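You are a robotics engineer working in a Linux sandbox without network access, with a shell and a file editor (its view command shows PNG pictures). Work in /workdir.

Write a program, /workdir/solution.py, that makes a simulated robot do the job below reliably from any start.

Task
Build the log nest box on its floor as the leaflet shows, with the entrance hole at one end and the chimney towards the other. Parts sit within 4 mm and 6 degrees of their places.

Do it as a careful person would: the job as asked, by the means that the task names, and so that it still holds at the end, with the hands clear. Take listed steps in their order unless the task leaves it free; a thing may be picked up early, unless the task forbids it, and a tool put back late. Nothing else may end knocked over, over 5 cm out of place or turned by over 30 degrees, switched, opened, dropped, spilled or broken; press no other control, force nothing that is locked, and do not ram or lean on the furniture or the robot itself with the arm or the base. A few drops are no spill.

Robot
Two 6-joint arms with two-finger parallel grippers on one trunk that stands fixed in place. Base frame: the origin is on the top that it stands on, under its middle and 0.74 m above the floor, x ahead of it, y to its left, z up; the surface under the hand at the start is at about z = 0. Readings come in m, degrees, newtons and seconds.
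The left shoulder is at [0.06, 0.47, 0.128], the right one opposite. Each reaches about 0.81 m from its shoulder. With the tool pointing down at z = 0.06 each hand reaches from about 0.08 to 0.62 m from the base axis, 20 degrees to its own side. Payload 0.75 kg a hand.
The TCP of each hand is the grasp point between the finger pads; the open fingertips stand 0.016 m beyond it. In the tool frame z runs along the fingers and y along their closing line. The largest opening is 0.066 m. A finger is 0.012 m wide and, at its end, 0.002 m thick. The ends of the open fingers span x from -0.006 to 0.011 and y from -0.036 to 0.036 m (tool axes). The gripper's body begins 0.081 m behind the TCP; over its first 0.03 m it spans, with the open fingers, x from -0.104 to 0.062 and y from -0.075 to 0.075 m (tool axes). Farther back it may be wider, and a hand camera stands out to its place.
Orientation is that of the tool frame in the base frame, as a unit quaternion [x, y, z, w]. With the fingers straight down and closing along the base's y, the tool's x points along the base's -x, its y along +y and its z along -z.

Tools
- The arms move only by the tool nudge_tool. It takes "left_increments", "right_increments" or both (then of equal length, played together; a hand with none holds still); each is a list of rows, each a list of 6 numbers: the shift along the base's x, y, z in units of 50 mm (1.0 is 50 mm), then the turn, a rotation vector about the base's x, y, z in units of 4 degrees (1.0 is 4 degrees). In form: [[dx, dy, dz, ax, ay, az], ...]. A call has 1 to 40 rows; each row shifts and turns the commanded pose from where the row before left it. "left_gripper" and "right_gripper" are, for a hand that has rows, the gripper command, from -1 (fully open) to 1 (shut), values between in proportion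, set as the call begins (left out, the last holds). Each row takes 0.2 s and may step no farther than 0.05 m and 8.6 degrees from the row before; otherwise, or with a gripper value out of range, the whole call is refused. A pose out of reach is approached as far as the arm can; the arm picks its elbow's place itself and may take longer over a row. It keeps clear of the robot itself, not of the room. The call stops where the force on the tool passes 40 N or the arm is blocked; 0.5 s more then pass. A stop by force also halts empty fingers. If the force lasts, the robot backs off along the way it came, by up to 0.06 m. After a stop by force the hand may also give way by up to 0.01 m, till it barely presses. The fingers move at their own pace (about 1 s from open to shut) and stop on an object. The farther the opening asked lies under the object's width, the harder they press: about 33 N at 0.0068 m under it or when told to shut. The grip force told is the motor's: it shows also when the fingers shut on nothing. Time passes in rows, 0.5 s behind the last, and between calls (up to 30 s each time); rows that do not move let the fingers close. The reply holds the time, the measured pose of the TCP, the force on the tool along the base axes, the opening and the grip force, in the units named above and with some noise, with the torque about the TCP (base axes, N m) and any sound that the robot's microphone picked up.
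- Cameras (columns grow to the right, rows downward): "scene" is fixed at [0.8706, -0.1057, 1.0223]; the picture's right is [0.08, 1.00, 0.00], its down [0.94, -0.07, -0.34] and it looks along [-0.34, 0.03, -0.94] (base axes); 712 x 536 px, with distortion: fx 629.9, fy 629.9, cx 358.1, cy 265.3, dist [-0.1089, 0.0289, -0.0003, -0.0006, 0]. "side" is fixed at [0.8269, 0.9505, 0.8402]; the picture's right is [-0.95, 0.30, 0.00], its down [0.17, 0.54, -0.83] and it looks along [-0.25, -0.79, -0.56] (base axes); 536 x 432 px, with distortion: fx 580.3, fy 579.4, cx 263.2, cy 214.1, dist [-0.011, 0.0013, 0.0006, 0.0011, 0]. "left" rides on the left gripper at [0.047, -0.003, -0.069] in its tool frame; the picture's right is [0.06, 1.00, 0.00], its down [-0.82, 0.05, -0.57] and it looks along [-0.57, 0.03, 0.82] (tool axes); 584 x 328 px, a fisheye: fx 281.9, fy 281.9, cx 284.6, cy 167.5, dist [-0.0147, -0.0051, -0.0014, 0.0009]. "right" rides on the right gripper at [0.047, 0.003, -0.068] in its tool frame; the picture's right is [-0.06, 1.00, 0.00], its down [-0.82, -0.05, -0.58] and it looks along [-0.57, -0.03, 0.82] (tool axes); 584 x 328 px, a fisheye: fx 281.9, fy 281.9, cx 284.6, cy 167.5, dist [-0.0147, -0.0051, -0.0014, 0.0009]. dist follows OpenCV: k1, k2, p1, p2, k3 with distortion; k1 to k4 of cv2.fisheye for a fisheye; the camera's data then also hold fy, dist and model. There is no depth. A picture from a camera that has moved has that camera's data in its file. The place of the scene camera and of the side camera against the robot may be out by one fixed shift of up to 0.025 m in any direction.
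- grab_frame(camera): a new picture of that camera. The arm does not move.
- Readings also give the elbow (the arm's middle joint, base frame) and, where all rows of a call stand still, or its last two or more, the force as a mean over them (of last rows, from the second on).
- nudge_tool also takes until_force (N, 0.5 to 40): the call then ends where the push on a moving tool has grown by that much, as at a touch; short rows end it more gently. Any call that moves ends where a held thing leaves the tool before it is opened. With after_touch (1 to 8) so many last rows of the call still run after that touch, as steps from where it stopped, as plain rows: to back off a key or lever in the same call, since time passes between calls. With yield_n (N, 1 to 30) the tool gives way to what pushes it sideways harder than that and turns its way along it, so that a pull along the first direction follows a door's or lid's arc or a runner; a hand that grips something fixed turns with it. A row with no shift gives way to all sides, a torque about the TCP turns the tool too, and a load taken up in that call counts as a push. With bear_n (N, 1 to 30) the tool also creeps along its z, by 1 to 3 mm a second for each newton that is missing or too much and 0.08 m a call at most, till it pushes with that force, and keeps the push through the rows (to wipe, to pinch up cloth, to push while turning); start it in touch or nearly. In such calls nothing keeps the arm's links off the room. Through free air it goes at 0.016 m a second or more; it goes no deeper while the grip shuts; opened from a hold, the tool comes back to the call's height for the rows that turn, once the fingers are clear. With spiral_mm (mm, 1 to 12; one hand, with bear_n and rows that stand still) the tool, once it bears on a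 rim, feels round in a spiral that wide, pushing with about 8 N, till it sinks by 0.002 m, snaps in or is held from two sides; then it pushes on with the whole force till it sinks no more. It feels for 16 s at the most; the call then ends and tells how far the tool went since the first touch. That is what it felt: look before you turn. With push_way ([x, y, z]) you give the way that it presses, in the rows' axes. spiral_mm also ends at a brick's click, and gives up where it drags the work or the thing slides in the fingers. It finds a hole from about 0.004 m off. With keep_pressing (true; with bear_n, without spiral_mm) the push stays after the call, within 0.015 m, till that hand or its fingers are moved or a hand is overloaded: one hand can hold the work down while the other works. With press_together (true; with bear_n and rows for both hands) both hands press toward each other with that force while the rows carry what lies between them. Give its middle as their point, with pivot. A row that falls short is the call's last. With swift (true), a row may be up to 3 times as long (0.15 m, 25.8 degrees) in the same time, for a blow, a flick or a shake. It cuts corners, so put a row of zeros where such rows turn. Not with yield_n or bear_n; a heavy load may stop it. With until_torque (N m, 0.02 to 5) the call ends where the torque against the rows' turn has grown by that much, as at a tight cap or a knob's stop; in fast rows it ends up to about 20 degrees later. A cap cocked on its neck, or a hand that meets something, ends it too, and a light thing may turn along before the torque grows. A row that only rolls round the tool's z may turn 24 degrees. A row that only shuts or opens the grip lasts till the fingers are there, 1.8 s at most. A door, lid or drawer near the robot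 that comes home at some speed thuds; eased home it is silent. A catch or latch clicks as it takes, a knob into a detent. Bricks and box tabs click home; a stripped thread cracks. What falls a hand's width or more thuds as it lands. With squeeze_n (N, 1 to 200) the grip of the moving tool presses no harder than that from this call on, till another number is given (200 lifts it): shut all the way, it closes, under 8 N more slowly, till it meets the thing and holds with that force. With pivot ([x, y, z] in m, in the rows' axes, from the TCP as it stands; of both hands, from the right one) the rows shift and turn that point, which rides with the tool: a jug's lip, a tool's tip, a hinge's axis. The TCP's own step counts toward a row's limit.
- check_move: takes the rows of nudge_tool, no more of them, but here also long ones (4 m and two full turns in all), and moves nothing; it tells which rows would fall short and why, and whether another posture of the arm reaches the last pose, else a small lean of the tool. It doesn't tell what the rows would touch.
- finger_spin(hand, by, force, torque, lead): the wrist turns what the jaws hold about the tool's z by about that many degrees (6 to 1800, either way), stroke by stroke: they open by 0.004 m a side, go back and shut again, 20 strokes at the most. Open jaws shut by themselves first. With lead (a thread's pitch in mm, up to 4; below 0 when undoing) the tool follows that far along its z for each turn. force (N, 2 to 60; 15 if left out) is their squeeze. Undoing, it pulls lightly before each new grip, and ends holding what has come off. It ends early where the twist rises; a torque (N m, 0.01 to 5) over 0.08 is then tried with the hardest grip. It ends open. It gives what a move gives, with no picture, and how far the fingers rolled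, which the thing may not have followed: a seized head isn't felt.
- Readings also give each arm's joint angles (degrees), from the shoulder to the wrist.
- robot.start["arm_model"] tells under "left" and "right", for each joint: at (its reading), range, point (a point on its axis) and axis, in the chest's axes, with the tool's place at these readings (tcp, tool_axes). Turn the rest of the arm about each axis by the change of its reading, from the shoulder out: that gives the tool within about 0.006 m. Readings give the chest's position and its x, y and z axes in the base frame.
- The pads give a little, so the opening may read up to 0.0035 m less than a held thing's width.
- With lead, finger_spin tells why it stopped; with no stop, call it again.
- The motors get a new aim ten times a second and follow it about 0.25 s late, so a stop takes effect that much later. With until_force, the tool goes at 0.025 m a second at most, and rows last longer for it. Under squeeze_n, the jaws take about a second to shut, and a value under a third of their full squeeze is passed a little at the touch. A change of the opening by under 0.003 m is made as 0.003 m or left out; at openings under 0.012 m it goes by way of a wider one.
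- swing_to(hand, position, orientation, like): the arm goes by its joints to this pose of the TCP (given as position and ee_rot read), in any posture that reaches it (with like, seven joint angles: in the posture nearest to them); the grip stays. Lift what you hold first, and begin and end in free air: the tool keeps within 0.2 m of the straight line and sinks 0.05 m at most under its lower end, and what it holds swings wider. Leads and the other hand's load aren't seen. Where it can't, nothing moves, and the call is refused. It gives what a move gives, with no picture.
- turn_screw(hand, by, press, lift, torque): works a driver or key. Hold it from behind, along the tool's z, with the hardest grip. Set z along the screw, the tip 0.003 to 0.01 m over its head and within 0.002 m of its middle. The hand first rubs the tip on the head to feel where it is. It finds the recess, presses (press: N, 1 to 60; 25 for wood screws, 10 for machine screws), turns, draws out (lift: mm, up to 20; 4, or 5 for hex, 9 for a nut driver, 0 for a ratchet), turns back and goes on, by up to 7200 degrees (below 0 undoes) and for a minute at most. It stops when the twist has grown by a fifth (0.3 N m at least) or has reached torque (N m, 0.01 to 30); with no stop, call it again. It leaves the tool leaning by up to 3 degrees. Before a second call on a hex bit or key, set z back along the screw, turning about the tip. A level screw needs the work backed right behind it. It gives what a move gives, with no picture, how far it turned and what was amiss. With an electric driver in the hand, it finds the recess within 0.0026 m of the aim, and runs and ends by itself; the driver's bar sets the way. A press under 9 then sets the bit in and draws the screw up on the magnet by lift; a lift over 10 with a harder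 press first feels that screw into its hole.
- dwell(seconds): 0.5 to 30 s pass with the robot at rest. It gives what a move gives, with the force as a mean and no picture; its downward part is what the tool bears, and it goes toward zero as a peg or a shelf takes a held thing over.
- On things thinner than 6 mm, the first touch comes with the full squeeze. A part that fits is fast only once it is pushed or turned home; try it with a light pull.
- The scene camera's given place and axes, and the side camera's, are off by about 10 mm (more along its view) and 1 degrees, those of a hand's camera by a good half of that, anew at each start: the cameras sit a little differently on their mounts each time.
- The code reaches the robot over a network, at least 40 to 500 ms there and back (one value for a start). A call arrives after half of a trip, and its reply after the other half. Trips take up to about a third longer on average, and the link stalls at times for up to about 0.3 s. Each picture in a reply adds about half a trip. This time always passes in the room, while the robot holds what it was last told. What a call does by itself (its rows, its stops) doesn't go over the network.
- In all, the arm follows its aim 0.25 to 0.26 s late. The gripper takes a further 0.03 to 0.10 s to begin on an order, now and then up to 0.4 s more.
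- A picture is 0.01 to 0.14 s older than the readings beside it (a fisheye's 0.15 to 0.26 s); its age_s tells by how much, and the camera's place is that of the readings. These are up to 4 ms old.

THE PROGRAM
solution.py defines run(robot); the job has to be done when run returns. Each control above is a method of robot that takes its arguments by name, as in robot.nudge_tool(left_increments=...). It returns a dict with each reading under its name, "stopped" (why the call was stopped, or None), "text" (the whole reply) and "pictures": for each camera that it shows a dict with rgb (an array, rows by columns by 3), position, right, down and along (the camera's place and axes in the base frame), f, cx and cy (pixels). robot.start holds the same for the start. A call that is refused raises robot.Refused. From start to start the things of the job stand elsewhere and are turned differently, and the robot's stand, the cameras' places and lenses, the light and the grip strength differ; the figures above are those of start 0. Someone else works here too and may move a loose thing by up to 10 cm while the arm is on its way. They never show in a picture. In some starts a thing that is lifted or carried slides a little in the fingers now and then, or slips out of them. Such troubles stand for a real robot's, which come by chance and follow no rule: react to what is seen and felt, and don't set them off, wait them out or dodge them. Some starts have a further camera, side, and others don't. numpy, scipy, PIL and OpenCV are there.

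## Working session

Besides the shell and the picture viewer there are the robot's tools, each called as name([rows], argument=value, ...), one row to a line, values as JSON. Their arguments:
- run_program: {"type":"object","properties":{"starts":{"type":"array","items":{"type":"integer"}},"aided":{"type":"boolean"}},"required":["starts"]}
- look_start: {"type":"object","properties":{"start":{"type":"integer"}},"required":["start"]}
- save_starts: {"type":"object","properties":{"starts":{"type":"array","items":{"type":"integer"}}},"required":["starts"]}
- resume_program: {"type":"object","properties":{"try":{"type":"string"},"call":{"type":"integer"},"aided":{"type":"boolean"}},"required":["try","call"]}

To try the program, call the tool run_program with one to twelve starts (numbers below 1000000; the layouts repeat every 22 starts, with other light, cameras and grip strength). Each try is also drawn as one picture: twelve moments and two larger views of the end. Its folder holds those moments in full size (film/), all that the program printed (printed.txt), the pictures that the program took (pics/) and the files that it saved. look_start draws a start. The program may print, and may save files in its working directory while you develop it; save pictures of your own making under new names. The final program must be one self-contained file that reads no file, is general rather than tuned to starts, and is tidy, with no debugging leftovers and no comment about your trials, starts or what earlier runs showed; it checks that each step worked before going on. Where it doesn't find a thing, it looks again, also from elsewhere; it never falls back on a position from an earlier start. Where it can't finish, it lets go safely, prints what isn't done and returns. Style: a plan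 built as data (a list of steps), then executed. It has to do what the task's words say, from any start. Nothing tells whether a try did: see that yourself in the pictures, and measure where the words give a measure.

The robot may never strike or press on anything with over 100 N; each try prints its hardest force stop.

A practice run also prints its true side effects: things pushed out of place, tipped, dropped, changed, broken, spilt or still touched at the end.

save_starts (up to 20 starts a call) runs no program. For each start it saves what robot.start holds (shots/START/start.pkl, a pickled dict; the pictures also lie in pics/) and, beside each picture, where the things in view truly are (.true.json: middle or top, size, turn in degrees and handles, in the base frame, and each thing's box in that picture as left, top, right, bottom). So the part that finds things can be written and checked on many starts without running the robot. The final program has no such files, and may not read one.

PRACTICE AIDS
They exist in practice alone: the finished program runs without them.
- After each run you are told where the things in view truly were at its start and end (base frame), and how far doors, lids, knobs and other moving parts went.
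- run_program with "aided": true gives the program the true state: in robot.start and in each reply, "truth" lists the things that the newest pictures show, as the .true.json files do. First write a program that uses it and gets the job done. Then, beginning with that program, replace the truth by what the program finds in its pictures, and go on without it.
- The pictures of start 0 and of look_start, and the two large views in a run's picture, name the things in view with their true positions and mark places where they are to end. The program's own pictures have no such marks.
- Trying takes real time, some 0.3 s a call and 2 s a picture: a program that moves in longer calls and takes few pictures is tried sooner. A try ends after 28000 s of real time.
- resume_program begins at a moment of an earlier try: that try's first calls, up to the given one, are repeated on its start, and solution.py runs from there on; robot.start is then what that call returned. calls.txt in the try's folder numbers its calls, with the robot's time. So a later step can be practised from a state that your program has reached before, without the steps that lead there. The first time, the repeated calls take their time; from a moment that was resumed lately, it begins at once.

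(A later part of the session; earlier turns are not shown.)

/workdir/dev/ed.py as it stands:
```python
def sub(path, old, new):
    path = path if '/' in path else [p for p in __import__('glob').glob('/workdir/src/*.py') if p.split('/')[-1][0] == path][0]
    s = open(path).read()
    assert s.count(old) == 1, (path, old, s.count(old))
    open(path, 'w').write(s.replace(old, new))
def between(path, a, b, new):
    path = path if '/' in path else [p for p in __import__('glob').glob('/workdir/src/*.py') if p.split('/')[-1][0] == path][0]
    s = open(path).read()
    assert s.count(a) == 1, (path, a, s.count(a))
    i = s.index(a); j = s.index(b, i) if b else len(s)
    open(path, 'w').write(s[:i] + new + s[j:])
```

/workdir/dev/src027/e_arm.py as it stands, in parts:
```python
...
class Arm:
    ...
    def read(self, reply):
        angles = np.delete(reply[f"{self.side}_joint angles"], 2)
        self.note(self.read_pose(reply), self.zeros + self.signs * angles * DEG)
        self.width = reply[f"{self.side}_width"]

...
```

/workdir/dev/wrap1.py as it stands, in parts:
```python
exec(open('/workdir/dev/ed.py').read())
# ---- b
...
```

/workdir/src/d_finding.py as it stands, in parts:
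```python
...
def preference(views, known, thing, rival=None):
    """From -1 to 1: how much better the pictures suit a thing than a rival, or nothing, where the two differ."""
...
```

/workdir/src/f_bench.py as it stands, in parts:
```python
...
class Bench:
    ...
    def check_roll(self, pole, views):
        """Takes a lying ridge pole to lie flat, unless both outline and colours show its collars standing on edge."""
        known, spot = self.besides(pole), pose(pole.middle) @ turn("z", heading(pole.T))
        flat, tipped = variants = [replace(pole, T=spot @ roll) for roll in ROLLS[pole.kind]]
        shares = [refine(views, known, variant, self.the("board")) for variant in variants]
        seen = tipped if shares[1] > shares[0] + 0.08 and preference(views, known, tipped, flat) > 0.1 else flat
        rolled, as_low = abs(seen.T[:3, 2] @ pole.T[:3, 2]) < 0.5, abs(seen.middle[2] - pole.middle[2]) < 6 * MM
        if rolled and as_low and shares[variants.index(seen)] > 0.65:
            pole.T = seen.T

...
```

```bash
cd /workdir; ls runs | tail -20; for d in runs/029_* runs/030_*; do echo == $d; grep -h "ROLL" $d/log.txt | head -60; done
```

```text
026_start156
026_start163
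026_start164
027_start162
028_start154
028_start156
028_start159
028_start161
028_start163
028_start164
029_start154
029_start157
029_start158
029_start160
029_start163
029_start165
030_start154
030_start158
030_start160
030_start165
== runs/029_start154
[28 105s] ROLL flat 0.92 0.78 rival -0.24 
[30 108s] ROLL flat 0.77 0.51 rival -0.27 
[34 114s] ROLL flat 0.96 0.73 rival -0.21 
[52 143s] ROLL flat 0.87 0.73 rival -0.18 
[140 293s] ROLL flat 0.93 0.41 rival -0.05 
[148 301s] ROLL flat 0.96 0.41 rival -0.02 
[485 802s] ROLL flat 0.93 0.79 rival -0.24 
[487 805s] ROLL flat 0.83 0.46 rival -0.33 
[495 832s] ROLL tipped 0.48 0.46 rival 0.01 
[497 841s] ROLL tipped 0.40 0.33 rival -0.05 
[499 843s] ROLL tipped 0.43 0.40 rival -0.14 
[502 846s] ROLL tipped 0.35 0.41 rival -0.14 
[505 850s] ROLL tipped 0.44 0.46 rival 0.05 
[510 857s] ROLL tipped 0.44 0.40 rival -0.05 
[525 893s] ROLL tipped 0.42 0.40 rival 0.03 
[536 916s] ROLL tipped 0.44 0.48 rival -0.07 
[544 934s] ROLL tipped 0.49 0.47 rival -0.20 
[549 941s] ROLL tipped 0.49 0.33 rival -0.03 
[563 972s] ROLL tipped 0.45 0.33 rival -0.13 
[568 978s] ROLL tipped 0.33 0.46 rival -0.06 
[573 984s] ROLL tipped 0.34 0.45 rival -0.12 
[583 1005s] ROLL tipped 0.44 0.38 rival -0.11 
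[585 1008s] ROLL tipped 0.37 0.40 rival -0.06 
[607 1057s] ROLL flat 0.93 0.88 rival -0.26 
[630 1118s] ROLL flat 0.95 0.83 rival -0.23 
[630 1118s] ROLL flat 0.95 0.84 rival -0.23 
[640 1142s] ROLL flat 0.90 0.88 rival -0.08 
[650 1170s] ROLL flat 0.93 0.60 rival -0.20 
[650 1170s] ROLL flat 0.93 0.60 rival -0.19 
[653 1184s] ROLL flat 0.92 0.91 rival -0.12 
[658 1190s] ROLL flat 0.82 0.80 rival -0.48 
[762 1369s] ROLL flat 0.93 0.92 rival 0.02 
== runs/029_start157
[13 55s] ROLL flat 0.94 0.70 rival -0.23 
[28 106s] ROLL flat 0.94 0.77 rival -0.28 
[34 115s] ROLL flat 0.91 0.85 rival -0.16 
[126 248s] ROLL flat 0.95 0.82 rival -0.05 
[129 250s] ROLL flat 0.95 0.81 rival -0.06 
[141 282s] ROLL flat 0.81 0.61 rival -0.09 
[145 286s] ROLL flat 0.77 0.77 rival -0.17 
[149 290s] ROLL flat 0.96 0.85 rival -0.17 
[225 394s] ROLL flat 0.81 0.72 rival -0.31 
[229 398s] ROLL flat 0.87 0.80 rival -0.34 
[233 402s] ROLL flat 0.82 0.88 rival -0.38 
[238 407s] ROLL flat 0.84 0.68 rival -0.31 
[261 443s] ROLL flat 0.89 0.47 rival -0.28 
[265 446s] ROLL flat 0.91 0.47 rival -0.27 
[269 450s] ROLL flat 0.93 0.42 rival -0.24 
[273 453s] ROLL flat 0.91 0.43 rival -0.31 
[277 456s] ROLL flat 0.93 0.50 rival -0.37 
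[282 461s] ROLL flat 0.95 0.58 rival -0.16 
[355 560s] ROLL flat 0.89 0.72 rival -0.27 
[359 563s] ROLL flat 0.93 0.79 rival -0.26 
[363 567s] ROLL flat 0.88 0.85 rival -0.26 
[368 572s] ROLL flat 0.92 0.70 rival -0.21 
[498 776s] ROLL tipped 0.89 0.69 rival -0.13 
[498 776s] ROLL tipped 0.89 0.69 rival -0.13 
[500 784s] ROLL tipped 0.87 0.45 rival -0.34 
[502 786s] ROLL tipped 0.94 0.60 rival -0.50 
== runs/029_start158
[13 54s] ROLL flat 0.94 0.84 rival -0.21 
[28 103s] ROLL flat 0.91 0.53 rival -0.27 
[30 105s] ROLL flat 0.86 0.81 rival -0.47 
[34 111s] ROLL flat 0.93 0.62 rival -0.31 
[146 275s] ROLL flat 0.97 0.53 rival -0.05 
[150 278s] ROLL flat 0.97 0.53 rival -0.05 
[301 495s] ROLL flat 0.93 0.55 rival -0.04 
[365 586s] ROLL flat 0.93 0.75 rival -0.10 
[472 735s] ROLL flat 0.95 0.77 rival 0.05 
[482 757s] ROLL flat 0.89 0.42 rival -0.18 
[484 759s] ROLL flat 0.87 0.81 rival -0.34 
[488 765s] ROLL flat 0.85 0.67 rival -0.34 
[597 924s] ROLL tipped 0.94 0.95 rival -0.06 
[599 925s] ROLL tipped 0.95 0.92 rival -0.06 
[610 942s] ROLL tipped 0.95 0.90 rival -0.05 
[613 946s] ROLL tipped 0.95 0.94 rival -0.03 
[615 948s] ROLL tipped 0.94 0.92 rival -0.05 
[628 966s] ROLL tipped 0.96 0.95 rival -0.07 
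[631 974s] ROLL flat 0.90 0.37 rival -0.10 
[631 974s] ROLL flat 0.90 0.35 rival -0.10 
[633 980s] ROLL flat 0.97 0.96 rival -0.20 
[635 982s] ROLL flat 0.98 0.91 rival -0.16 
== runs/029_start160
[13 54s] ROLL flat 0.90 0.54 rival -0.13 
[13 54s] ROLL flat 0.94 0.74 rival -0.13 
[28 103s] ROLL flat 0.91 0.55 rival -0.21 
[30 105s] ROLL flat 0.95 0.73 rival -0.32 
[36 113s] ROLL flat 0.87 0.65 rival -0.05 
[54 140s] ROLL flat 0.86 0.77 rival -0.07 
[144 275s] ROLL flat 0.93 0.24 rival -0.25 
[148 278s] ROLL flat 0.94 0.61 rival -0.04 
[157 287s] ROLL flat 0.95 0.59 rival 0.19 
[272 453s] ROLL flat 0.93 0.88 rival 0.03 
[394 592s] ROLL flat 0.95 0.48 rival 0.01 
[526 767s] ROLL flat 0.43 0.70 rival 0.24 FLIP
[530 778s] ROLL tipped 0.89 0.48 rival -0.37 
[532 780s] ROLL tipped 0.85 0.47 rival -0.23 
[562 846s] ROLL flat 0.95 0.94 rival 0.14 FLIP
[565 854s] ROLL tipped 0.95 0.92 rival 0.00 
[567 856s] ROLL tipped 0.98 0.96 rival -0.11 
[691 1049s] ROLL flat 0.42 0.61 rival -0.16 
[695 1052s] ROLL flat 0.45 0.73 rival 0.26 
[698 1056s] ROLL flat 0.47 0.53 rival 0.21 
[703 1066s] ROLL flat 0.44 0.66 rival 0.12 
[705 1068s] ROLL flat 0.41 0.75 rival 0.16 FLIP
[710 1082s] ROLL tipped 0.90 0.52 rival -0.19 
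[712 1084s] ROLL tipped 0.95 0.50 rival -0.25 
== runs/029_start163
[13 53s] ROLL flat 0.96 0.57 rival -0.01 
[28 103s] ROLL flat 0.90 0.66 rival -0.14 
[30 106s] ROLL flat 0.83 0.57 rival -0.42 
[35 113s] ROLL flat 0.94 0.58 rival -0.15 
[166 302s] ROLL flat 0.96 0.32 rival -0.05 
[178 312s] ROLL flat 0.96 0.59 rival 0.25 
[305 518s] ROLL flat 0.95 0.61 rival -0.05 
[309 522s] ROLL flat 0.95 0.58 rival -0.12 
[528 879s] ROLL flat 0.94 0.73 rival -0.24 
[530 881s] ROLL flat 0.82 0.52 rival -0.31 
[537 905s] ROLL flat 0.85 0.64 rival -0.10 
[541 920s] ROLL flat 0.95 0.95 rival -0.03 
[552 949s] ROLL flat 0.92 0.62 rival -0.14 
[556 965s] ROLL flat 0.88 0.87 rival -0.15 
[559 968s] ROLL flat 0.87 0.84 rival -0.09 
[567 991s] ROLL flat 0.92 0.71 rival -0.20 
[567 991s] ROLL flat 0.92 0.70 rival -0.20 
[569 997s] ROLL flat 0.92 0.88 rival -0.08 
[571 1000s] ROLL flat 0.92 0.50 rival -0.25 
== runs/029_start165
[28 104s] ROLL flat 0.96 0.63 rival -0.21 
[30 106s] ROLL flat 0.80 0.75 rival -0.17 
[78 168s] ROLL flat 0.84 0.53 rival -0.19 
[82 172s] ROLL flat 0.84 0.69 rival -0.28 
[86 176s] ROLL flat 0.76 0.64 rival -0.30 
[91 181s] ROLL flat 0.78 0.70 rival -0.25 
[118 213s] ROLL flat 0.90 0.40 rival -0.30 
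[200 309s] ROLL flat 0.91 0.62 rival -0.13 
[208 316s] ROLL flat 0.91 0.62 rival -0.15 
[311 433s] ROLL flat 0.89 0.67 rival -0.21 
[315 437s] ROLL flat 0.89 0.72 rival -0.21 
[320 442s] ROLL flat 0.81 0.71 rival -0.20 
[324 446s] ROLL flat 0.83 0.76 rival -0.23 
[328 450s] ROLL flat 0.88 0.74 rival -0.23 
[332 454s] ROLL flat 0.87 0.77 rival -0.22 
[337 459s] ROLL flat 0.91 0.72 rival -0.17 
[357 490s] ROLL flat 0.95 0.76 rival -0.14 
[361 495s] ROLL flat 0.93 0.58 rival -0.12 
[578 837s] ROLL tipped 0.92 0.74 rival -0.20 
[578 837s] ROLL tipped 0.92 0.74 rival -0.20 
[580 845s] ROLL tipped 0.96 0.85 rival -0.39 
[582 847s] ROLL tipped 0.95 0.85 rival -0.43 
== runs/030_start154
[28 102s] ROLL flat 0.88 0.62 rival -0.23 
[30 105s] ROLL flat 0.75 0.61 rival -0.39 
[35 113s] ROLL flat 0.92 0.68 rival -0.12 
[145 296s] ROLL flat 0.95 0.63 rival -0.22 
[153 303s] ROLL flat 0.95 0.79 rival 0.14 
[157 307s] ROLL flat 0.96 0.69 rival 0.18 
[162 312s] ROLL flat 0.97 0.60 rival 0.01 
[516 850s] ROLL flat 0.92 0.80 rival -0.22 
[526 877s] ROLL flat 0.95 0.67 rival -0.20 
[526 877s] ROLL flat 0.95 0.67 rival -0.20 
[544 929s] ROLL flat 0.91 0.62 rival -0.13 
[549 951s] ROLL flat 0.91 0.84 rival -0.42 
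[552 955s] ROLL flat 0.84 0.72 rival -0.35 
[561 982s] ROLL flat 0.93 0.68 rival -0.08 
[568 1006s] ROLL flat 0.88 0.90 rival -0.10 
[576 1032s] ROLL flat 0.90 0.47 rival -0.23 
[576 1032s] ROLL flat 0.90 0.47 rival -0.23 
[579 1046s] ROLL flat 0.80 0.83 rival -0.33 
[584 1052s] ROLL flat 0.85 0.80 rival -0.39 
== runs/030_start158
[13 53s] ROLL flat 0.94 0.76 rival -0.13 
[28 101s] ROLL flat 0.93 0.66 rival -0.15 
[30 103s] ROLL flat 0.82 0.67 rival -0.47 
[35 110s] ROLL flat 0.89 0.53 rival -0.30 
[150 272s] ROLL flat 0.95 0.45 rival -0.07 
[155 276s] ROLL flat 0.94 0.47 rival -0.20 
[281 470s] ROLL flat 0.90 0.59 rival -0.02 
[438 694s] ROLL flat 0.96 0.62 rival 0.10 
[446 703s] ROLL flat 0.95 0.82 rival 0.01 
[456 724s] ROLL flat 0.89 0.63 rival -0.22 
[458 726s] ROLL flat 0.82 0.83 rival -0.37 
[462 731s] ROLL flat 0.86 0.66 rival -0.36 
[483 775s] ROLL flat 0.93 0.70 rival -0.08 
[487 779s] ROLL flat 0.93 0.74 rival -0.22 
[491 784s] ROLL flat 0.90 0.70 rival -0.30 
[495 787s] ROLL flat 0.88 0.77 rival -0.30 
[499 791s] ROLL flat 0.90 0.74 rival -0.27 
[503 795s] ROLL flat 0.90 0.71 rival -0.28 
[508 801s] ROLL flat 0.92 0.67 rival -0.03 
[522 823s] ROLL flat 0.88 0.73 rival -0.19 
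[526 826s] ROLL flat 0.90 0.75 rival -0.26 
[530 830s] ROLL flat 0.89 0.82 rival -0.32 
[535 836s] ROLL flat 0.91 0.64 rival -0.11 
[549 868s] ROLL flat 0.95 0.78 rival -0.28 
[549 868s] ROLL flat 0.95 0.77 rival -0.28 
[553 876s] ROLL flat 0.88 0.86 rival -0.19 
[555 878s] ROLL flat 0.89 0.90 rival -0.18 
== runs/030_start160
[14 53s] ROLL flat 0.92 0.57 rival -0.17 
[14 53s] ROLL flat 0.92 0.71 rival -0.13 
[29 101s] ROLL flat 0.93 0.54 rival -0.23 
[31 103s] ROLL flat 0.91 0.70 rival -0.41 
[35 109s] ROLL flat 0.92 0.76 rival -0.10 
[131 232s] ROLL flat 0.90 0.40 rival -0.35 
[135 235s] ROLL flat 0.94 0.46 rival -0.39 
[139 239s] ROLL flat 0.78 0.45 rival -0.36 
[144 244s] ROLL flat 0.83 0.47 rival -0.33 
[421 557s] ROLL flat 0.87 0.52 rival -0.21 
[425 562s] ROLL flat 0.83 0.60 rival -0.18 
[436 579s] ROLL flat 0.92 0.91 rival -0.17 
[545 729s] ROLL flat 0.39 0.84 rival -0.14 
[548 732s] ROLL flat 0.43 0.79 rival -0.04 
== runs/030_start165
[28 100s] ROLL flat 0.93 0.57 rival -0.22 
[30 103s] ROLL flat 0.82 0.65 rival -0.22 
[34 109s] ROLL flat 0.92 0.59 rival -0.19 
[79 164s] ROLL flat 0.91 0.47 rival -0.38 
[87 171s] ROLL flat 0.75 0.49 rival -0.13 
[92 176s] ROLL flat 0.79 0.54 rival -0.24 
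[192 294s] ROLL flat 0.91 0.66 rival -0.14 
[321 445s] ROLL flat 0.95 0.77 rival -0.07 
[436 618s] ROLL flat 0.94 0.62 rival -0.10 
[440 621s] ROLL flat 0.96 0.65 rival -0.24 
[444 625s] ROLL flat 0.93 0.73 rival -0.25 
[448 628s] ROLL flat 0.95 0.75 rival -0.28 
[452 632s] ROLL flat 0.93 0.69 rival -0.25 
[456 635s] ROLL flat 0.93 0.60 rival -0.28 
[461 640s] ROLL flat 0.96 0.55 rival -0.13 
[552 785s] ROLL flat 0.73 0.92 rival 0.05 
[552 785s] ROLL tipped 0.92 0.71 rival -0.05 FLIP
[554 791s] ROLL flat 0.50 0.95 rival 0.42 FLIP
[558 801s] ROLL tipped 0.96 0.88 rival -0.44 
[560 803s] ROLL tipped 0.96 0.86 rival -0.45 FLIP
[565 813s] ROLL flat 0.90 0.97 rival 0.46 
[567 815s] ROLL flat 0.92 0.96 rival 0.40 
```

```bash
cd /workdir; export OMP_NUM_THREADS=1; python3 - <<'E'
exec(open('/workdir/dev/ed.py').read())
sub('f', '''        """Takes a lying ridge pole to lie flat, unless both outline and colours show its collars standing on edge."""''',
 '''        """Takes a lying ridge pole to lie flat, unless outline and colours together show its collars on edge."""''')
sub('f', '''        seen = tipped if shares[1] > shares[0] + 0.08 and preference(views, known, tipped, flat) > 0.1 else flat
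''', '''        seen = tipped if 2 * (shares[1] - shares[0]) + preference(views, known, tipped, flat) > 0.28 else flat
''')
E
cat dev/mk.sh; cat dev/wrap_tip.py; grep -n "ROLL" -B12 -A12 dev/debug.py | head -80
```

```text
#!/bin/bash
# mk.sh [final | extra.py]
cd /workdir
if [ "$1" = final ]; then cat src/*.py > solution.py; else cat src/*.py > solution.py; echo >> solution.py; cat dev/tools.py $1 dev/debug.py >> solution.py; fi
python3 -m py_compile solution.py && wc -l solution.py

exec_src = None
def shove_in(self, th, gap_mm):
    b = self.bench; floor = b.the('floor')
    side = max((floor.T @ turn('z', d) for d in range(0, 360, 90)), key=lambda T: T[:3, 0] @ (th.middle - floor.middle))
    mid = apply(inverse(side), th.middle); half = 7.6 * MM if 'pole' in th.kind else 10.8 * MM
    goal = 93.4 * MM + 11.3 * MM + gap_mm * MM
    way = pose((goal - mid[0] - 12 * MM) * side[:3, 0]); spot = apply(side, np.array([mid[0] + half + 16 * MM, mid[1], 12 * MM]))
    r = Router(b, th); options = []
    for yaw, lean, roll in itertools.product(range(0, 360, 20), (0, 15, 30), range(0, 360, 30)):
        T = inverse(th.T) @ tool_pose(*spot, yaw, lean) @ turn('z', roll) @ pose(-PINCH)
        if (th.T @ T)[:3, 2] @ side[:3, 0] < .3:
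            options += [(r.strain(a, th.T, T) + r.strain(a, way @ th.T, T) + 1 - abs((th.T @ T)[:3, 1] @ side[:3, 0]), (a, Grasp(T, T, 0, 0))) for a in b.arms]
    c = cheapest(options, lambda c: r.squeeze(c[0], th.T, c[1].T, 0) + r.squeeze(c[0], way @ th.T, c[1].T, 0), 12, 1500)
    if not c: raise Trouble('no shove')
    arm, touch = c; self.approach(arm, th, touch, 0); b.failures.pop(); T = th.T @ touch.T
    arm.move(arm.posture(way @ T), pace=.15, touching=True)
    arm.move(arm.raised(arm.q, 60 * MM), pace=.5); b.park(arm)
_carry0, SHOVED = Builder.carry_out, []
def _carry1(self, step):
    if START not in TIP and step.kind == 'ridge pole' and not SHOVED and self.bench.the('ridge pole'):
        shove_in(self, self.bench.the('ridge pole'), (START * 5) % 14); SHOVED.append(1); return
    _carry0(self, step)
Builder.carry_out = _carry1
_draw = Builder.draw_out
def _draw1(self, th, arm, touch, way):
    f = self.bench.the('floor'); _print('hook', th.kind, arm.side, (th.middle - f.middle)[:2] * 1e3, round(heading(th.T)), 'call', SPY.n); _draw(self, th, arm, touch, way)
Builder.draw_out = _draw1

TIP, TIPPED_ONCE, _check = (157, 158, 160, 165), [], Bench.check_roll
def _check1(self, pole, views):
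    if TIPPED_ONCE == [1]: return
    T = pole.T; known = self.besides(pole); v = [replace(pole, T=levelled(T) @ r) for r in ROLLS[pole.kind]]
    s = [refine(views, known, x, self.the('board')) for x in v]; p = preference(views, known, v[1], v[0]); _check(self, pole, views)
    log('ROLL', 'flat' if abs(T[2, 2]) > .7 else 'tipped', '%.2f %.2f rival %.2f' % (*s, p), 'FLIP' * (pole.T is not T))
    if pole.T is not T: _print('roll flipped to', 'flat' if abs(pole.T[2, 2]) > .7 else 'tipped', 'call', SPY.n)
Bench.check_roll = _check1
_carry2 = Builder.carry_out
def _carry3(self, step):
    if START in TIP and step.kind == 'ridge pole' and not TIPPED_ONCE:
        TIPPED_ONCE.append(1); b = self.bench; th = b.the('ridge pole'); th.T = th.T @ TIPPED
        self.set_in = lambda arm, *a: self.put_down(arm)
        try: self.deliver(step, self.fetch(step, [th]))
        finally: del self.set_in; TIPPED_ONCE.append(2)
        _print('tipped by call', SPY.n)
        if START % 2: b.park(b.arms[0]); b.park(b.arms[1]); b.lose(th)
        return
    _carry2(self, step)
Builder.carry_out = _carry3
```

```bash
cd /workdir; cat src/f_bench.py
```

```text
# ---------------------------------------------------------------- the bench: what lies where, and free ways through it

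STOCK = {"board": 1, "floor": 1, "roof": 1, "log": 12, "leaflet": 1,
         "plain gable": 1, "entrance gable": 1, "ridge pole": 1, "chimney": 1}
OTHER_GABLE = {"plain gable": "entrance gable", "entrance gable": "plain gable"}
TABLE = Thing("table", np.eye(4))
STEEP, SHALLOW = (45, 60, 75), (15, 30, 45)
SURE = spread((1, 1, 0.3), (0.15, 0.15, 0.5))
SEATED, JUST_LET_GO, ROUGHLY = spread((0.45, 0.45, 0.2), (0.15, 0.15, 0.3)), spread(2, 2), spread(3, 3)


class Bench:
    def __init__(self, robot):
        self.robot = robot
        self.arms = left, right = Arm(robot, "left"), Arm(robot, "right")
        left.other, right.other = right, left
        self.things, self.built, self.missing = [], {}, dict(STOCK)
        self.covered, self.suspects, self.failures = set(), set(), []
        self.cameras = [camera for camera in ("scene", "side") if camera in robot.start["pictures"]]
        self.evidence, self.hunted = {"gable": 0, "roof": 0}, False
        self.balance, self.fixed, self.overview, self.close_up = {}, {}, None, None

    def the(self, kind):
        return next((thing for thing in self.things if thing.kind == kind), None)

    def holder(self, thing):
        return next((arm for arm in self.arms if arm.load is thing), None)

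    def besides(self, *these):
        return [thing for thing in self.things if thing not in these]

    def lying(self, *but):
        return [thing for thing in self.besides(*but) if not self.holder(thing)]

    def loose(self):
        return [thing for thing in self.lying(*self.built) if thing.kind not in FIXTURES]

    def nearest_first(self, point):
        return sorted(self.arms, key=lambda arm: np.linalg.norm(arm.shoulder - point))

    # -- pictures

    def grab(self, camera):
        return self.robot.grab_frame(camera=camera)["pictures"][camera]

    def fixed_view(self, camera):
        picture = self.grab(camera)
        if camera not in self.balance:
            self.balance[camera] = white_balance(picture["rgb"])
        view = View(picture, self.balance[camera])
        view.screens = [part for arm in self.arms for part in arm.body() + [Thing("base", pose(arm.shoulder))]]
        if camera in self.fixed:
            view.T = self.fixed[camera]
        elif self.things:
            tie = Tie(view, view.T, spread(25, 1.2))
            search([view], self.things, view, tie.doubt, 20000)
            fit([view], self.things, [tie], (6, 4, 3, 2, 2))
            self.fixed[camera] = view.T
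        return view

    def box_view(self):
        """The box from above, which shows best how its parts stand over one another."""
        view = self.fixed_view("scene")
        view.subjects, view.weight = [*self.built, *(arm.load for arm in self.arms if arm.load)], 2.5
        return view

    def hand_view(self, arm, picture, q):
        arm.note(camera_pose(picture) @ inverse(arm.read_mount), q)
        view = View(picture, self.balance[arm.side])
        view.T = arm.tool() @ arm.mount
        view.riding, view.screens = gripper(inverse(arm.mount), arm.width)[:2], arm.other.body()
        return view

    def look(self, *arms):
        """Takes a picture with each of these hands and fits all poses to them. Tells how each thing is borne out."""
        views, floor = {arm: self.hand_view(arm, self.grab(arm.side), arm.q) for arm in arms}, self.the("floor")
        at_the_box = self.built and any(np.linalg.norm((arm.tool() - floor.T)[:2, 3]) < 0.12 for arm in arms)
        support = self.adjust(views, self.box_view() if at_the_box else None)
        if any(support[thing].doubtful and support[thing].expected > 30 for thing in self.loose() + [floor]):
            self.glance()
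        return support

    def tie(self, thing, views=(), slack=0):
        """A held thing is tied to its hand's camera, a built one to the part below, and any other to where it lay."""
        arm, base = self.holder(thing), self.built.get(thing)
        if arm in views:
            tool = arm.tool()
            A = carried(thing.T[:3, 3] - apply(tool, PINCH))
            doubt = A @ spread((2, 0.4, 2), (2, 3, 0.8), tool[:3, :3]) @ A.T
            return Tie(thing, inverse(arm.mount) @ arm.grip, doubt * (1 + 8 * slack), views[arm])
        if base:
            return Tie(thing, inverse(base.T) @ thing.T, thing.doubt + slack * spread(4, 3), base)
        return Tie(thing, thing.T, (spread(3, 2) if arm else thing.doubt) + slack * spread((8, 8, 0), (0, 0, 5)))

    def adjust(self, views, from_above=None):
        pictures, before = list(views.values()), {thing: thing.T for thing in self.things}
        ties = {thing: self.tie(thing, views) for thing in self.things}
        for upset in False, True:
            for thing, T in before.items():
                thing.T = T
            for arm, view in views.items():
                view.T = arm.tool() @ arm.mount
                ties[view] = Tie(view, view.T, arm.camera_doubt())
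                if upset or np.trace(ties[view].doubt[3:, 3:]) > (1.5 * DEG) ** 2:
                    search([view], self.lying(), view, ties[view].doubt, 20000)
                    if arm.load:
                        arm.load.T = view.T @ ties[arm.load].offset
            support = fit(pictures, self.things, list(ties.values()), (9, 5, 3, 2, 2))
            if all(support[view].expected < 60 or support[view].share > 0.4 for view in pictures) or upset:
                break
            for arm in views:
                arm.forget(0, 4)
        if from_above and not any(support[thing].poor for thing in from_above.subjects if thing not in self.covered):
            ties[from_above] = Tie(from_above, from_above.T, spread(3, 0.2))
            fit(pictures + [from_above], self.things, list(ties.values()), (4, 3, 2, 2))
        for thing in self.things:
            if (support[thing].poor if thing in self.built else support[thing].doubtful) and thing not in self.covered:
                support[thing] = self.recapture(pictures, self.tie(thing, views, 1), 4000) or support[thing]
        self.take_in(views, support, before)
        return support

    def recapture(self, pictures, tie, count):
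        """Searches as far as its tie allows for a thing with all that is built on it. Gives its support if found."""
        group = [tie.item]
        for thing, base in self.built.items():
            group += [thing] * (base in group)
        before, ties = [thing.T for thing in group], [tie] + [self.tie(thing) for thing in group[1:]]
        search(pictures, self.things, tie.item, tie.doubt, count, group[1:])
        support = fit(pictures, self.things, ties, (6, 4, 2, 2), group)[tie.item]
        pinned_down = support.found >= 20 and np.trace(support.doubt[:3, :3]) < (3 * MM) ** 2
        if support.good and support.share > 0.55 and pinned_down:
            return support
        for thing, T in zip(group, before):
            thing.T = T
        return None

    def take_in(self, views, support, before):
        """Keeps what a fit has borne out, and undoes the rest."""
        for arm, view in views.items():
            if not support[view].poor:
                arm.learn(view.T, support[view].doubt)
            if arm.load and support[arm.load].good:
                arm.grip = arm.mount @ inverse(view.T) @ arm.load.T
        box_seen = any(support[thing].good for thing in self.built)
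        for thing in self.things:
            arm, seated = self.holder(thing), self.built.get(thing)
            if arm:
                thing.T = arm.tool() @ arm.grip
            elif support[thing].good and seated:
                thing.doubt = SEATED
                self.suspects.discard(thing)
            elif support[thing].good:
                self.settle(thing, support[thing].doubt)
            elif not (box_seen and thing in self.built):
                thing.T = before[thing]
            if seated and support[thing].poor and support[thing].expected > 40:
                self.suspects.add(thing)
            if support[thing].good and not (arm and thing.kind == "roof"):
                self.tell_apart(thing, list(views.values()))
            if support[thing].found >= 40 and thing.kind == "ridge pole" and thing in self.loose():
                self.check_roll(thing, list(views.values()))
        self.close_up = next(iter(views.values()))

    def tell_apart(self, thing, views):
        """Gathers evidence on which gable has the entrance, or at which end of the roof its peg stands."""
        matter = thing.kind.split()[-1]
        if self.evidence.get(matter, np.inf) < 2.5:
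            rival = (replace(thing, T=thing.T @ turn("z", 180)) if matter == "roof"
                     else replace(thing, kind=OTHER_GABLE[thing.kind]))
            evidence = self.evidence[matter] + preference(views, self.besides(thing), thing, rival)
            if matter == "roof":
                evidence += sum(peg_shows(view, thing) - peg_shows(view, rival) for view in views)
            self.evidence[matter] = abs(evidence)
            if evidence < 0:
                thing.T = rival.T
            if evidence < 0 and matter == "gable":
                self.missing.update({kind: self.missing[other] for kind, other in OTHER_GABLE.items()})
                for gable in self.things:
                    gable.kind = OTHER_GABLE.get(gable.kind, gable.kind)

    def check_roll(self, pole, views):
        """Takes a lying ridge pole to lie flat, unless outline and colours together show its collars on edge."""
        known, spot = self.besides(pole), pose(pole.middle) @ turn("z", heading(pole.T))
        flat, tipped = variants = [replace(pole, T=spot @ roll) for roll in ROLLS[pole.kind]]
        shares = [refine(views, known, variant, self.the("board")) for variant in variants]
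        seen = tipped if 2 * (shares[1] - shares[0]) + preference(views, known, tipped, flat) > 0.28 else flat
        rolled, as_low = abs(seen.T[:3, 2] @ pole.T[:3, 2]) < 0.5, abs(seen.middle[2] - pole.middle[2]) < 6 * MM
        if rolled and as_low and shares[variants.index(seen)] > 0.65:
            pole.T = seen.T

    def settle(self, thing, doubt):
        """Takes a thing that lies level to rest exactly so."""
        resting = Thing(thing.kind, levelled(thing.T))
        level = lay(resting, self.the("board"))
        metres, degrees = distance(resting.T, thing.T)
        if level and metres < 2 * MM and degrees < 2.5:
            thing.T, thing.doubt = resting.T, SURE + doubt * np.outer(*[(1, 1, 0, 0, 0, 1)] * 2)
        else:
            thing.doubt = spread(1, 0.7) + doubt

    # -- finding what is missing

    def unbuild(self, thing):
        below = self.built.pop(thing, None)
        self.built = {other: below if base is thing else base for other, base in self.built.items()}

    def lose(self, thing):
        self.things.remove(thing)
        self.unbuild(thing)
        self.missing[thing.kind] += 1
        self.hunted = False

    def place_anew(self, thing, found):
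        thing.T, thing.doubt = found.T, found.doubt
        if thing.kind == "roof":
            self.evidence["roof"] = 0

    def seek(self, view, kinds=STOCK, any_way_up=True):
        for kind in filter(self.missing.get, kinds):
            for found in find(view, self.things, kind, self.missing[kind], self.the("board"), any_way_up):
                self.things.append(found)
                self.place_anew(found, found)
                self.missing[kind] -= 1

    def glance(self, camera="scene"):
        """Checks with a fixed camera that the things still lie where they did, and looks for those that don't."""
        view = self.overview = self.fixed_view(camera)
        before = {thing: thing.T for thing in self.things}
        ties = [Tie(view, view.T, spread(3, 0.2))] + [Tie(thing, thing.T, spread(1.5, 1)) for thing in self.things]
        support = fit([view], self.things, ties, (3, 2))
        self.fixed[camera] = view.T
        for thing, T in before.items():
            thing.T = T
        floor, shoved = self.the("floor"), spread((45, 45, 0.01), (0.01, 0.01, 12))
        if support[floor].poor and self.recapture([view], Tie(floor, floor.T, shoved), 30000):
            floor.doubt = spread((10, 10, 0.3), (0.15, 0.15, 5))
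        suspects = [thing for thing in self.loose() if support[thing].doubtful]
        while suspects:
            known, thing = self.besides(*suspects), suspects.pop()
            thing.doubt = thing.doubt + ROUGHLY
            for found in find(view, known, thing.kind, 1, self.the("board"), least=0.45):
                self.place_anew(thing, found)
        self.seek(view)

    def peer(self, point, far=0.24):
        """Looks at a point from above with the nearest free hand that can."""
        for arm in self.nearest_first(point):
            postures = [] if arm.load else list(self.viewpoints(arm, point, (far, far + 0.08), STEEP, 50 * MM))
            if postures:
                steepest = min(postures, key=lambda q: arm.strain(q) + 2 * (arm.tool(q) @ arm.mount)[2, 2])
                self.travel(arm, steepest, FULL_WIDTH)
                return self.look(arm)
        return None

    def examine(self, thing):
        """Settles from the latest pictures how a thing lies, be it flat or aslant. Tells whether it is there at all."""
        views, known = [self.overview, self.close_up], self.besides(thing)
        flat = [replace(thing, T=levelled(thing.T) @ roll) for roll in ROLLS.get(thing.kind, [UPRIGHT])]
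        tried = [(refine(views[1:], known, variant, self.the("board")), variant) for variant in flat]
        if max(share for share, _ in tried) < 0.8:
            tried += fallen(views, known, thing.kind, self.the("board"), thing.middle, 0.1)
        for found in likeliest(views[1:], known, tried):
            thing.T = min((found.T @ twin for twin in HALF_TURNS), key=lambda T: distance(T, thing.T)[1])
            self.settle(thing, spread(1, 1))
            if thing.kind == "ridge pole":
                self.check_roll(thing, views[1:])
            return True
        return False

    def inspect(self):
        """Takes a close look at each top part that seems to have left the box, and at each roughly placed thing."""
        hidden = self.covered if self.the("roof") else self.suspects
        for thing in [thing for thing in self.built if thing in self.suspects - hidden]:
            if all(self.peer(thing.middle, far) and thing in self.suspects for far in (0.2, 0.3)):
                self.lose(thing)
        self.suspects.clear()
        for thing in self.loose() + [self.the("floor")]:
            if thing.doubt[0, 0] > 0.7 * ROUGHLY[0, 0]:
                if self.peer(thing.middle) and thing.kind != "floor" and not self.examine(thing):
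                    self.lose(thing)
                thing.doubt = np.minimum(thing.doubt, 0.6 * ROUGHLY)

    def hunt(self):
        """Looks for what is missing with the fixed cameras, and then with the hands' from all over the table."""
        for arm in self.arms:
            self.park(arm)
        for camera in self.cameras:
            if any(self.missing.values()):
                self.glance(camera)
                self.inspect()
        for x, y in itertools.product((0, 0.2, -0.2), (0, 0.3, -0.3, 0.55, -0.55)):
            if any(self.missing.values()) and self.peer(apply(self.the("board").T, np.array([x, y, 0])), 0.3):
                self.seek(self.close_up)
                self.inspect()
        self.hunted = True

    def first_sight(self, camera):
        """Finds the things with a fixed camera, whose height and tilt are fitted to their known sizes."""
        view = self.overview = self.fixed_view(camera)
        self.seek(view, ("board", "floor", "roof", "log"), False)
        if self.things:
            ties = [Tie(view, view.T, spread(20, 1.2))] + [Tie(thing, thing.T, thing.doubt) for thing in self.things]
            fit([view], self.things, ties, (6, 4, 3, 2, 2))
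        self.fixed[camera] = view.T
        self.seek(view, ("leaflet", "log", "ridge pole", "chimney"), False)
        self.seek(view)
        for thing in self.things:
            thing.doubt = np.minimum(thing.doubt, ROUGHLY)

    def calibrate(self, arm):
        """Looks over the arm's side of the board from several postures, to learn where camera and tool truly are."""
        board, floor = self.the("board"), self.the("floor")
        ends = [apply(board.T, np.array([0, y, BOARD_TOP])) for y in (-0.33, 0.33)]
        end = min(ends, key=lambda point: np.linalg.norm(point - arm.shoulder))
        shots, postures = [], []
        for share, opening in (0.35, 66), (0, 40), (0.4, 24), (0.8, 66), (1, 44):
            free = self.viewpoints(arm, floor.middle + share * (end - floor.middle), (0.3, 0.38), STEEP, 70 * MM)
            if postures:
                free = sorted(free, key=lambda q: arm.strain(q) - np.minimum(np.abs(q - postures), 0.8).sum(1).min())
            else:
                free = sorted(free, key=lambda q: arm.strain(q) + 3 * (arm.tool(q) @ arm.mount)[2, 2])
            for q in free[:1]:
                self.travel(arm, q, opening * MM)
                shots.append((self.grab(arm.side), arm.width))
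                postures.append(arm.q)
        balances = [white_balance(picture["rgb"]) for picture, _ in shots]
        self.balance[arm.side] = np.median(balances, axis=0)
        mounts = [inverse(arm.frames(q)[-1]) @ camera_pose(picture) for (picture, _), q in zip(shots, postures)]
        arm.read_mount = moved(mounts[0], np.mean([gap(mount, mounts[0]) for mount in mounts], axis=0))
        views = [(View(picture, self.balance[arm.side]), width) for picture, width in shots]
        arm.mount = find_mount(views, arm.read_mount)
        for (picture, arm.width), q in zip(shots, postures):
            self.adjust({arm: self.hand_view(arm, picture, q)})

    # -- free postures and ways

    def room(self, arm, q, opening=None, most=40 * MM):
        """The room that arm and load have in that posture: from the things, and from the other arm, which gets more."""
        body, load = arm.body(q, opening), arm.cargo(q)
        from_things = min(clearance(body[:3] + load, self.lying() + [TABLE], most),
                          3 * clearance(body[3:], self.lying(), most / 3))
        from_arm = clearance(body + load, arm.other.body() + arm.other.cargo(), most + 10 * MM)
        return np.array([from_things, max(from_arm - 10 * MM, from_arm / 2)])

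    def headroom(self, T, opening):
        """How far the fingers stay above the board and the table, up to a few millimetres."""
        return clearance(gripper(T, opening)[:2], [self.the("board"), TABLE], 3 * MM)

    def viewpoints(self, arm, point, distances, elevations, room):
        """Free postures in which the hand's camera sees a point beside the fingertips."""
        away = point - arm.shoulder
        bearing = np.arctan2(away[1], away[0]) / DEG
        for azimuth, elevation, far, flip in itertools.product((-70, -35, 0, 35, 70), elevations, distances, (0, 180)):
            sight = tool_pose(*point, bearing + azimuth, 90 - elevation) @ shift(z=-far) @ turn("z", flip)
            q = arm.joints_for(sight @ turn("y", 18) @ pose(-arm.mount[:3, 3]))
            if arm.strain(q) < 1.5 and self.room(arm, q, FULL_WIDTH, room).min() > room - MM:
                yield q

    def way(self, arm, goal, opening):
        """Postures that lead to the goal: up by the shoulder, across and down, if need be after backing out."""
        opening, usual = max(opening or 0, arm.width), np.array([6, 9]) * MM

        def clear(a, b, need):
            count = 2 + int(np.abs(b - a) @ (0.6, 0.6, 0.4, 0.2, 0.2, 0.12) / (20 * MM))
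            return all((self.room(arm, q, opening, np.max(need) + MM) >= need).all() for q in np.linspace(a, b, count))

        def exits(q):
            room, back = self.room(arm, q, opening, 12 * MM), arm.joints_for(arm.tool(q) @ shift(z=-80 * MM))
            need = np.where(room > 0, usual * room / (12 * MM), -1)
            return [(q, need)] + ([(back, usual)] if arm.strain(back) < np.inf and clear(q, back, need) else [])

        if self.room(arm, goal, opening).min() <= 0:
            return None
        for margin, *ends in itertools.product((20 * MM, 12 * MM), exits(arm.q), exits(goal)):
            for level in 0, 0.08, 0.11, 0.14, 0.18, 0.22, 0.27, 0.33, 0.40, 0.47:
                tops = [arm.lifted(q, level) for q, _ in ends]
                if clear(*tops, margin) and all(clear(q, top, need) for (q, need), top in zip(ends, tops)):
                    way = [arm.q, ends[0][0], *tops, ends[1][0], goal]
                    return [q for last, q in zip(way, way[1:]) if q is not last]
        return None

    def travel(self, arm, goal, opening=None, make_room=True):
        if opening is not None and opening < arm.width and self.room(arm, goal)[0] < 12 * MM:
            arm.set_opening(opening)
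        make_room = make_room and not arm.other.load
        way = None if make_room and self.apart(arm, goal) < 35 * MM else self.way(arm, goal, opening)
        if way is None and make_room:
            self.park(arm.other, False)
            way = self.way(arm, goal, opening)
        if way is None and not np.array_equal(goal, self.parked(arm)):
            self.park(arm, False)
            way = self.way(arm, goal, opening)
        if way is None:
            raise Trouble(f"the {arm.side} arm finds no free way")
        arm.move(*way, opening=opening)

    @staticmethod
    def apart(arm, q):
        """How near the arm and its load come to the other arm and its load in that posture, or a little below it."""
        others = arm.other.body() + arm.other.cargo()
        postures = q, arm.raised(q, -50 * MM)
        return min(clearance(arm.body(posture) + arm.cargo(posture), others) for posture in postures)

    @staticmethod
    def parked(arm):
        outward = np.sign(arm.shoulder[1]) * 40
        return arm.inverse_kinematics(shift(*arm.shoulder[:2]) @ turn("z", outward) @ tool_pose(0.31, 0, 0.28, lean=10))

    def park(self, arm, make_room=True):
        if np.abs(arm.q - self.parked(arm)).max() > 3 * DEG:
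            self.travel(arm, self.parked(arm), make_room=make_room)

    def survey(self):
        for arm in self.arms:
            arm.move(arm.raised(arm.q, 80 * MM), self.parked(arm), opening=FULL_WIDTH)
        for camera in self.cameras:
            if not (self.the("board") and self.the("floor")):
                self.first_sight(camera)
        if not (self.the("board") and self.the("floor")):
            raise Trouble("the board with the floor on it is not to be seen")
        for arm in self.arms:
            self.calibrate(arm)
            self.park(arm)
```

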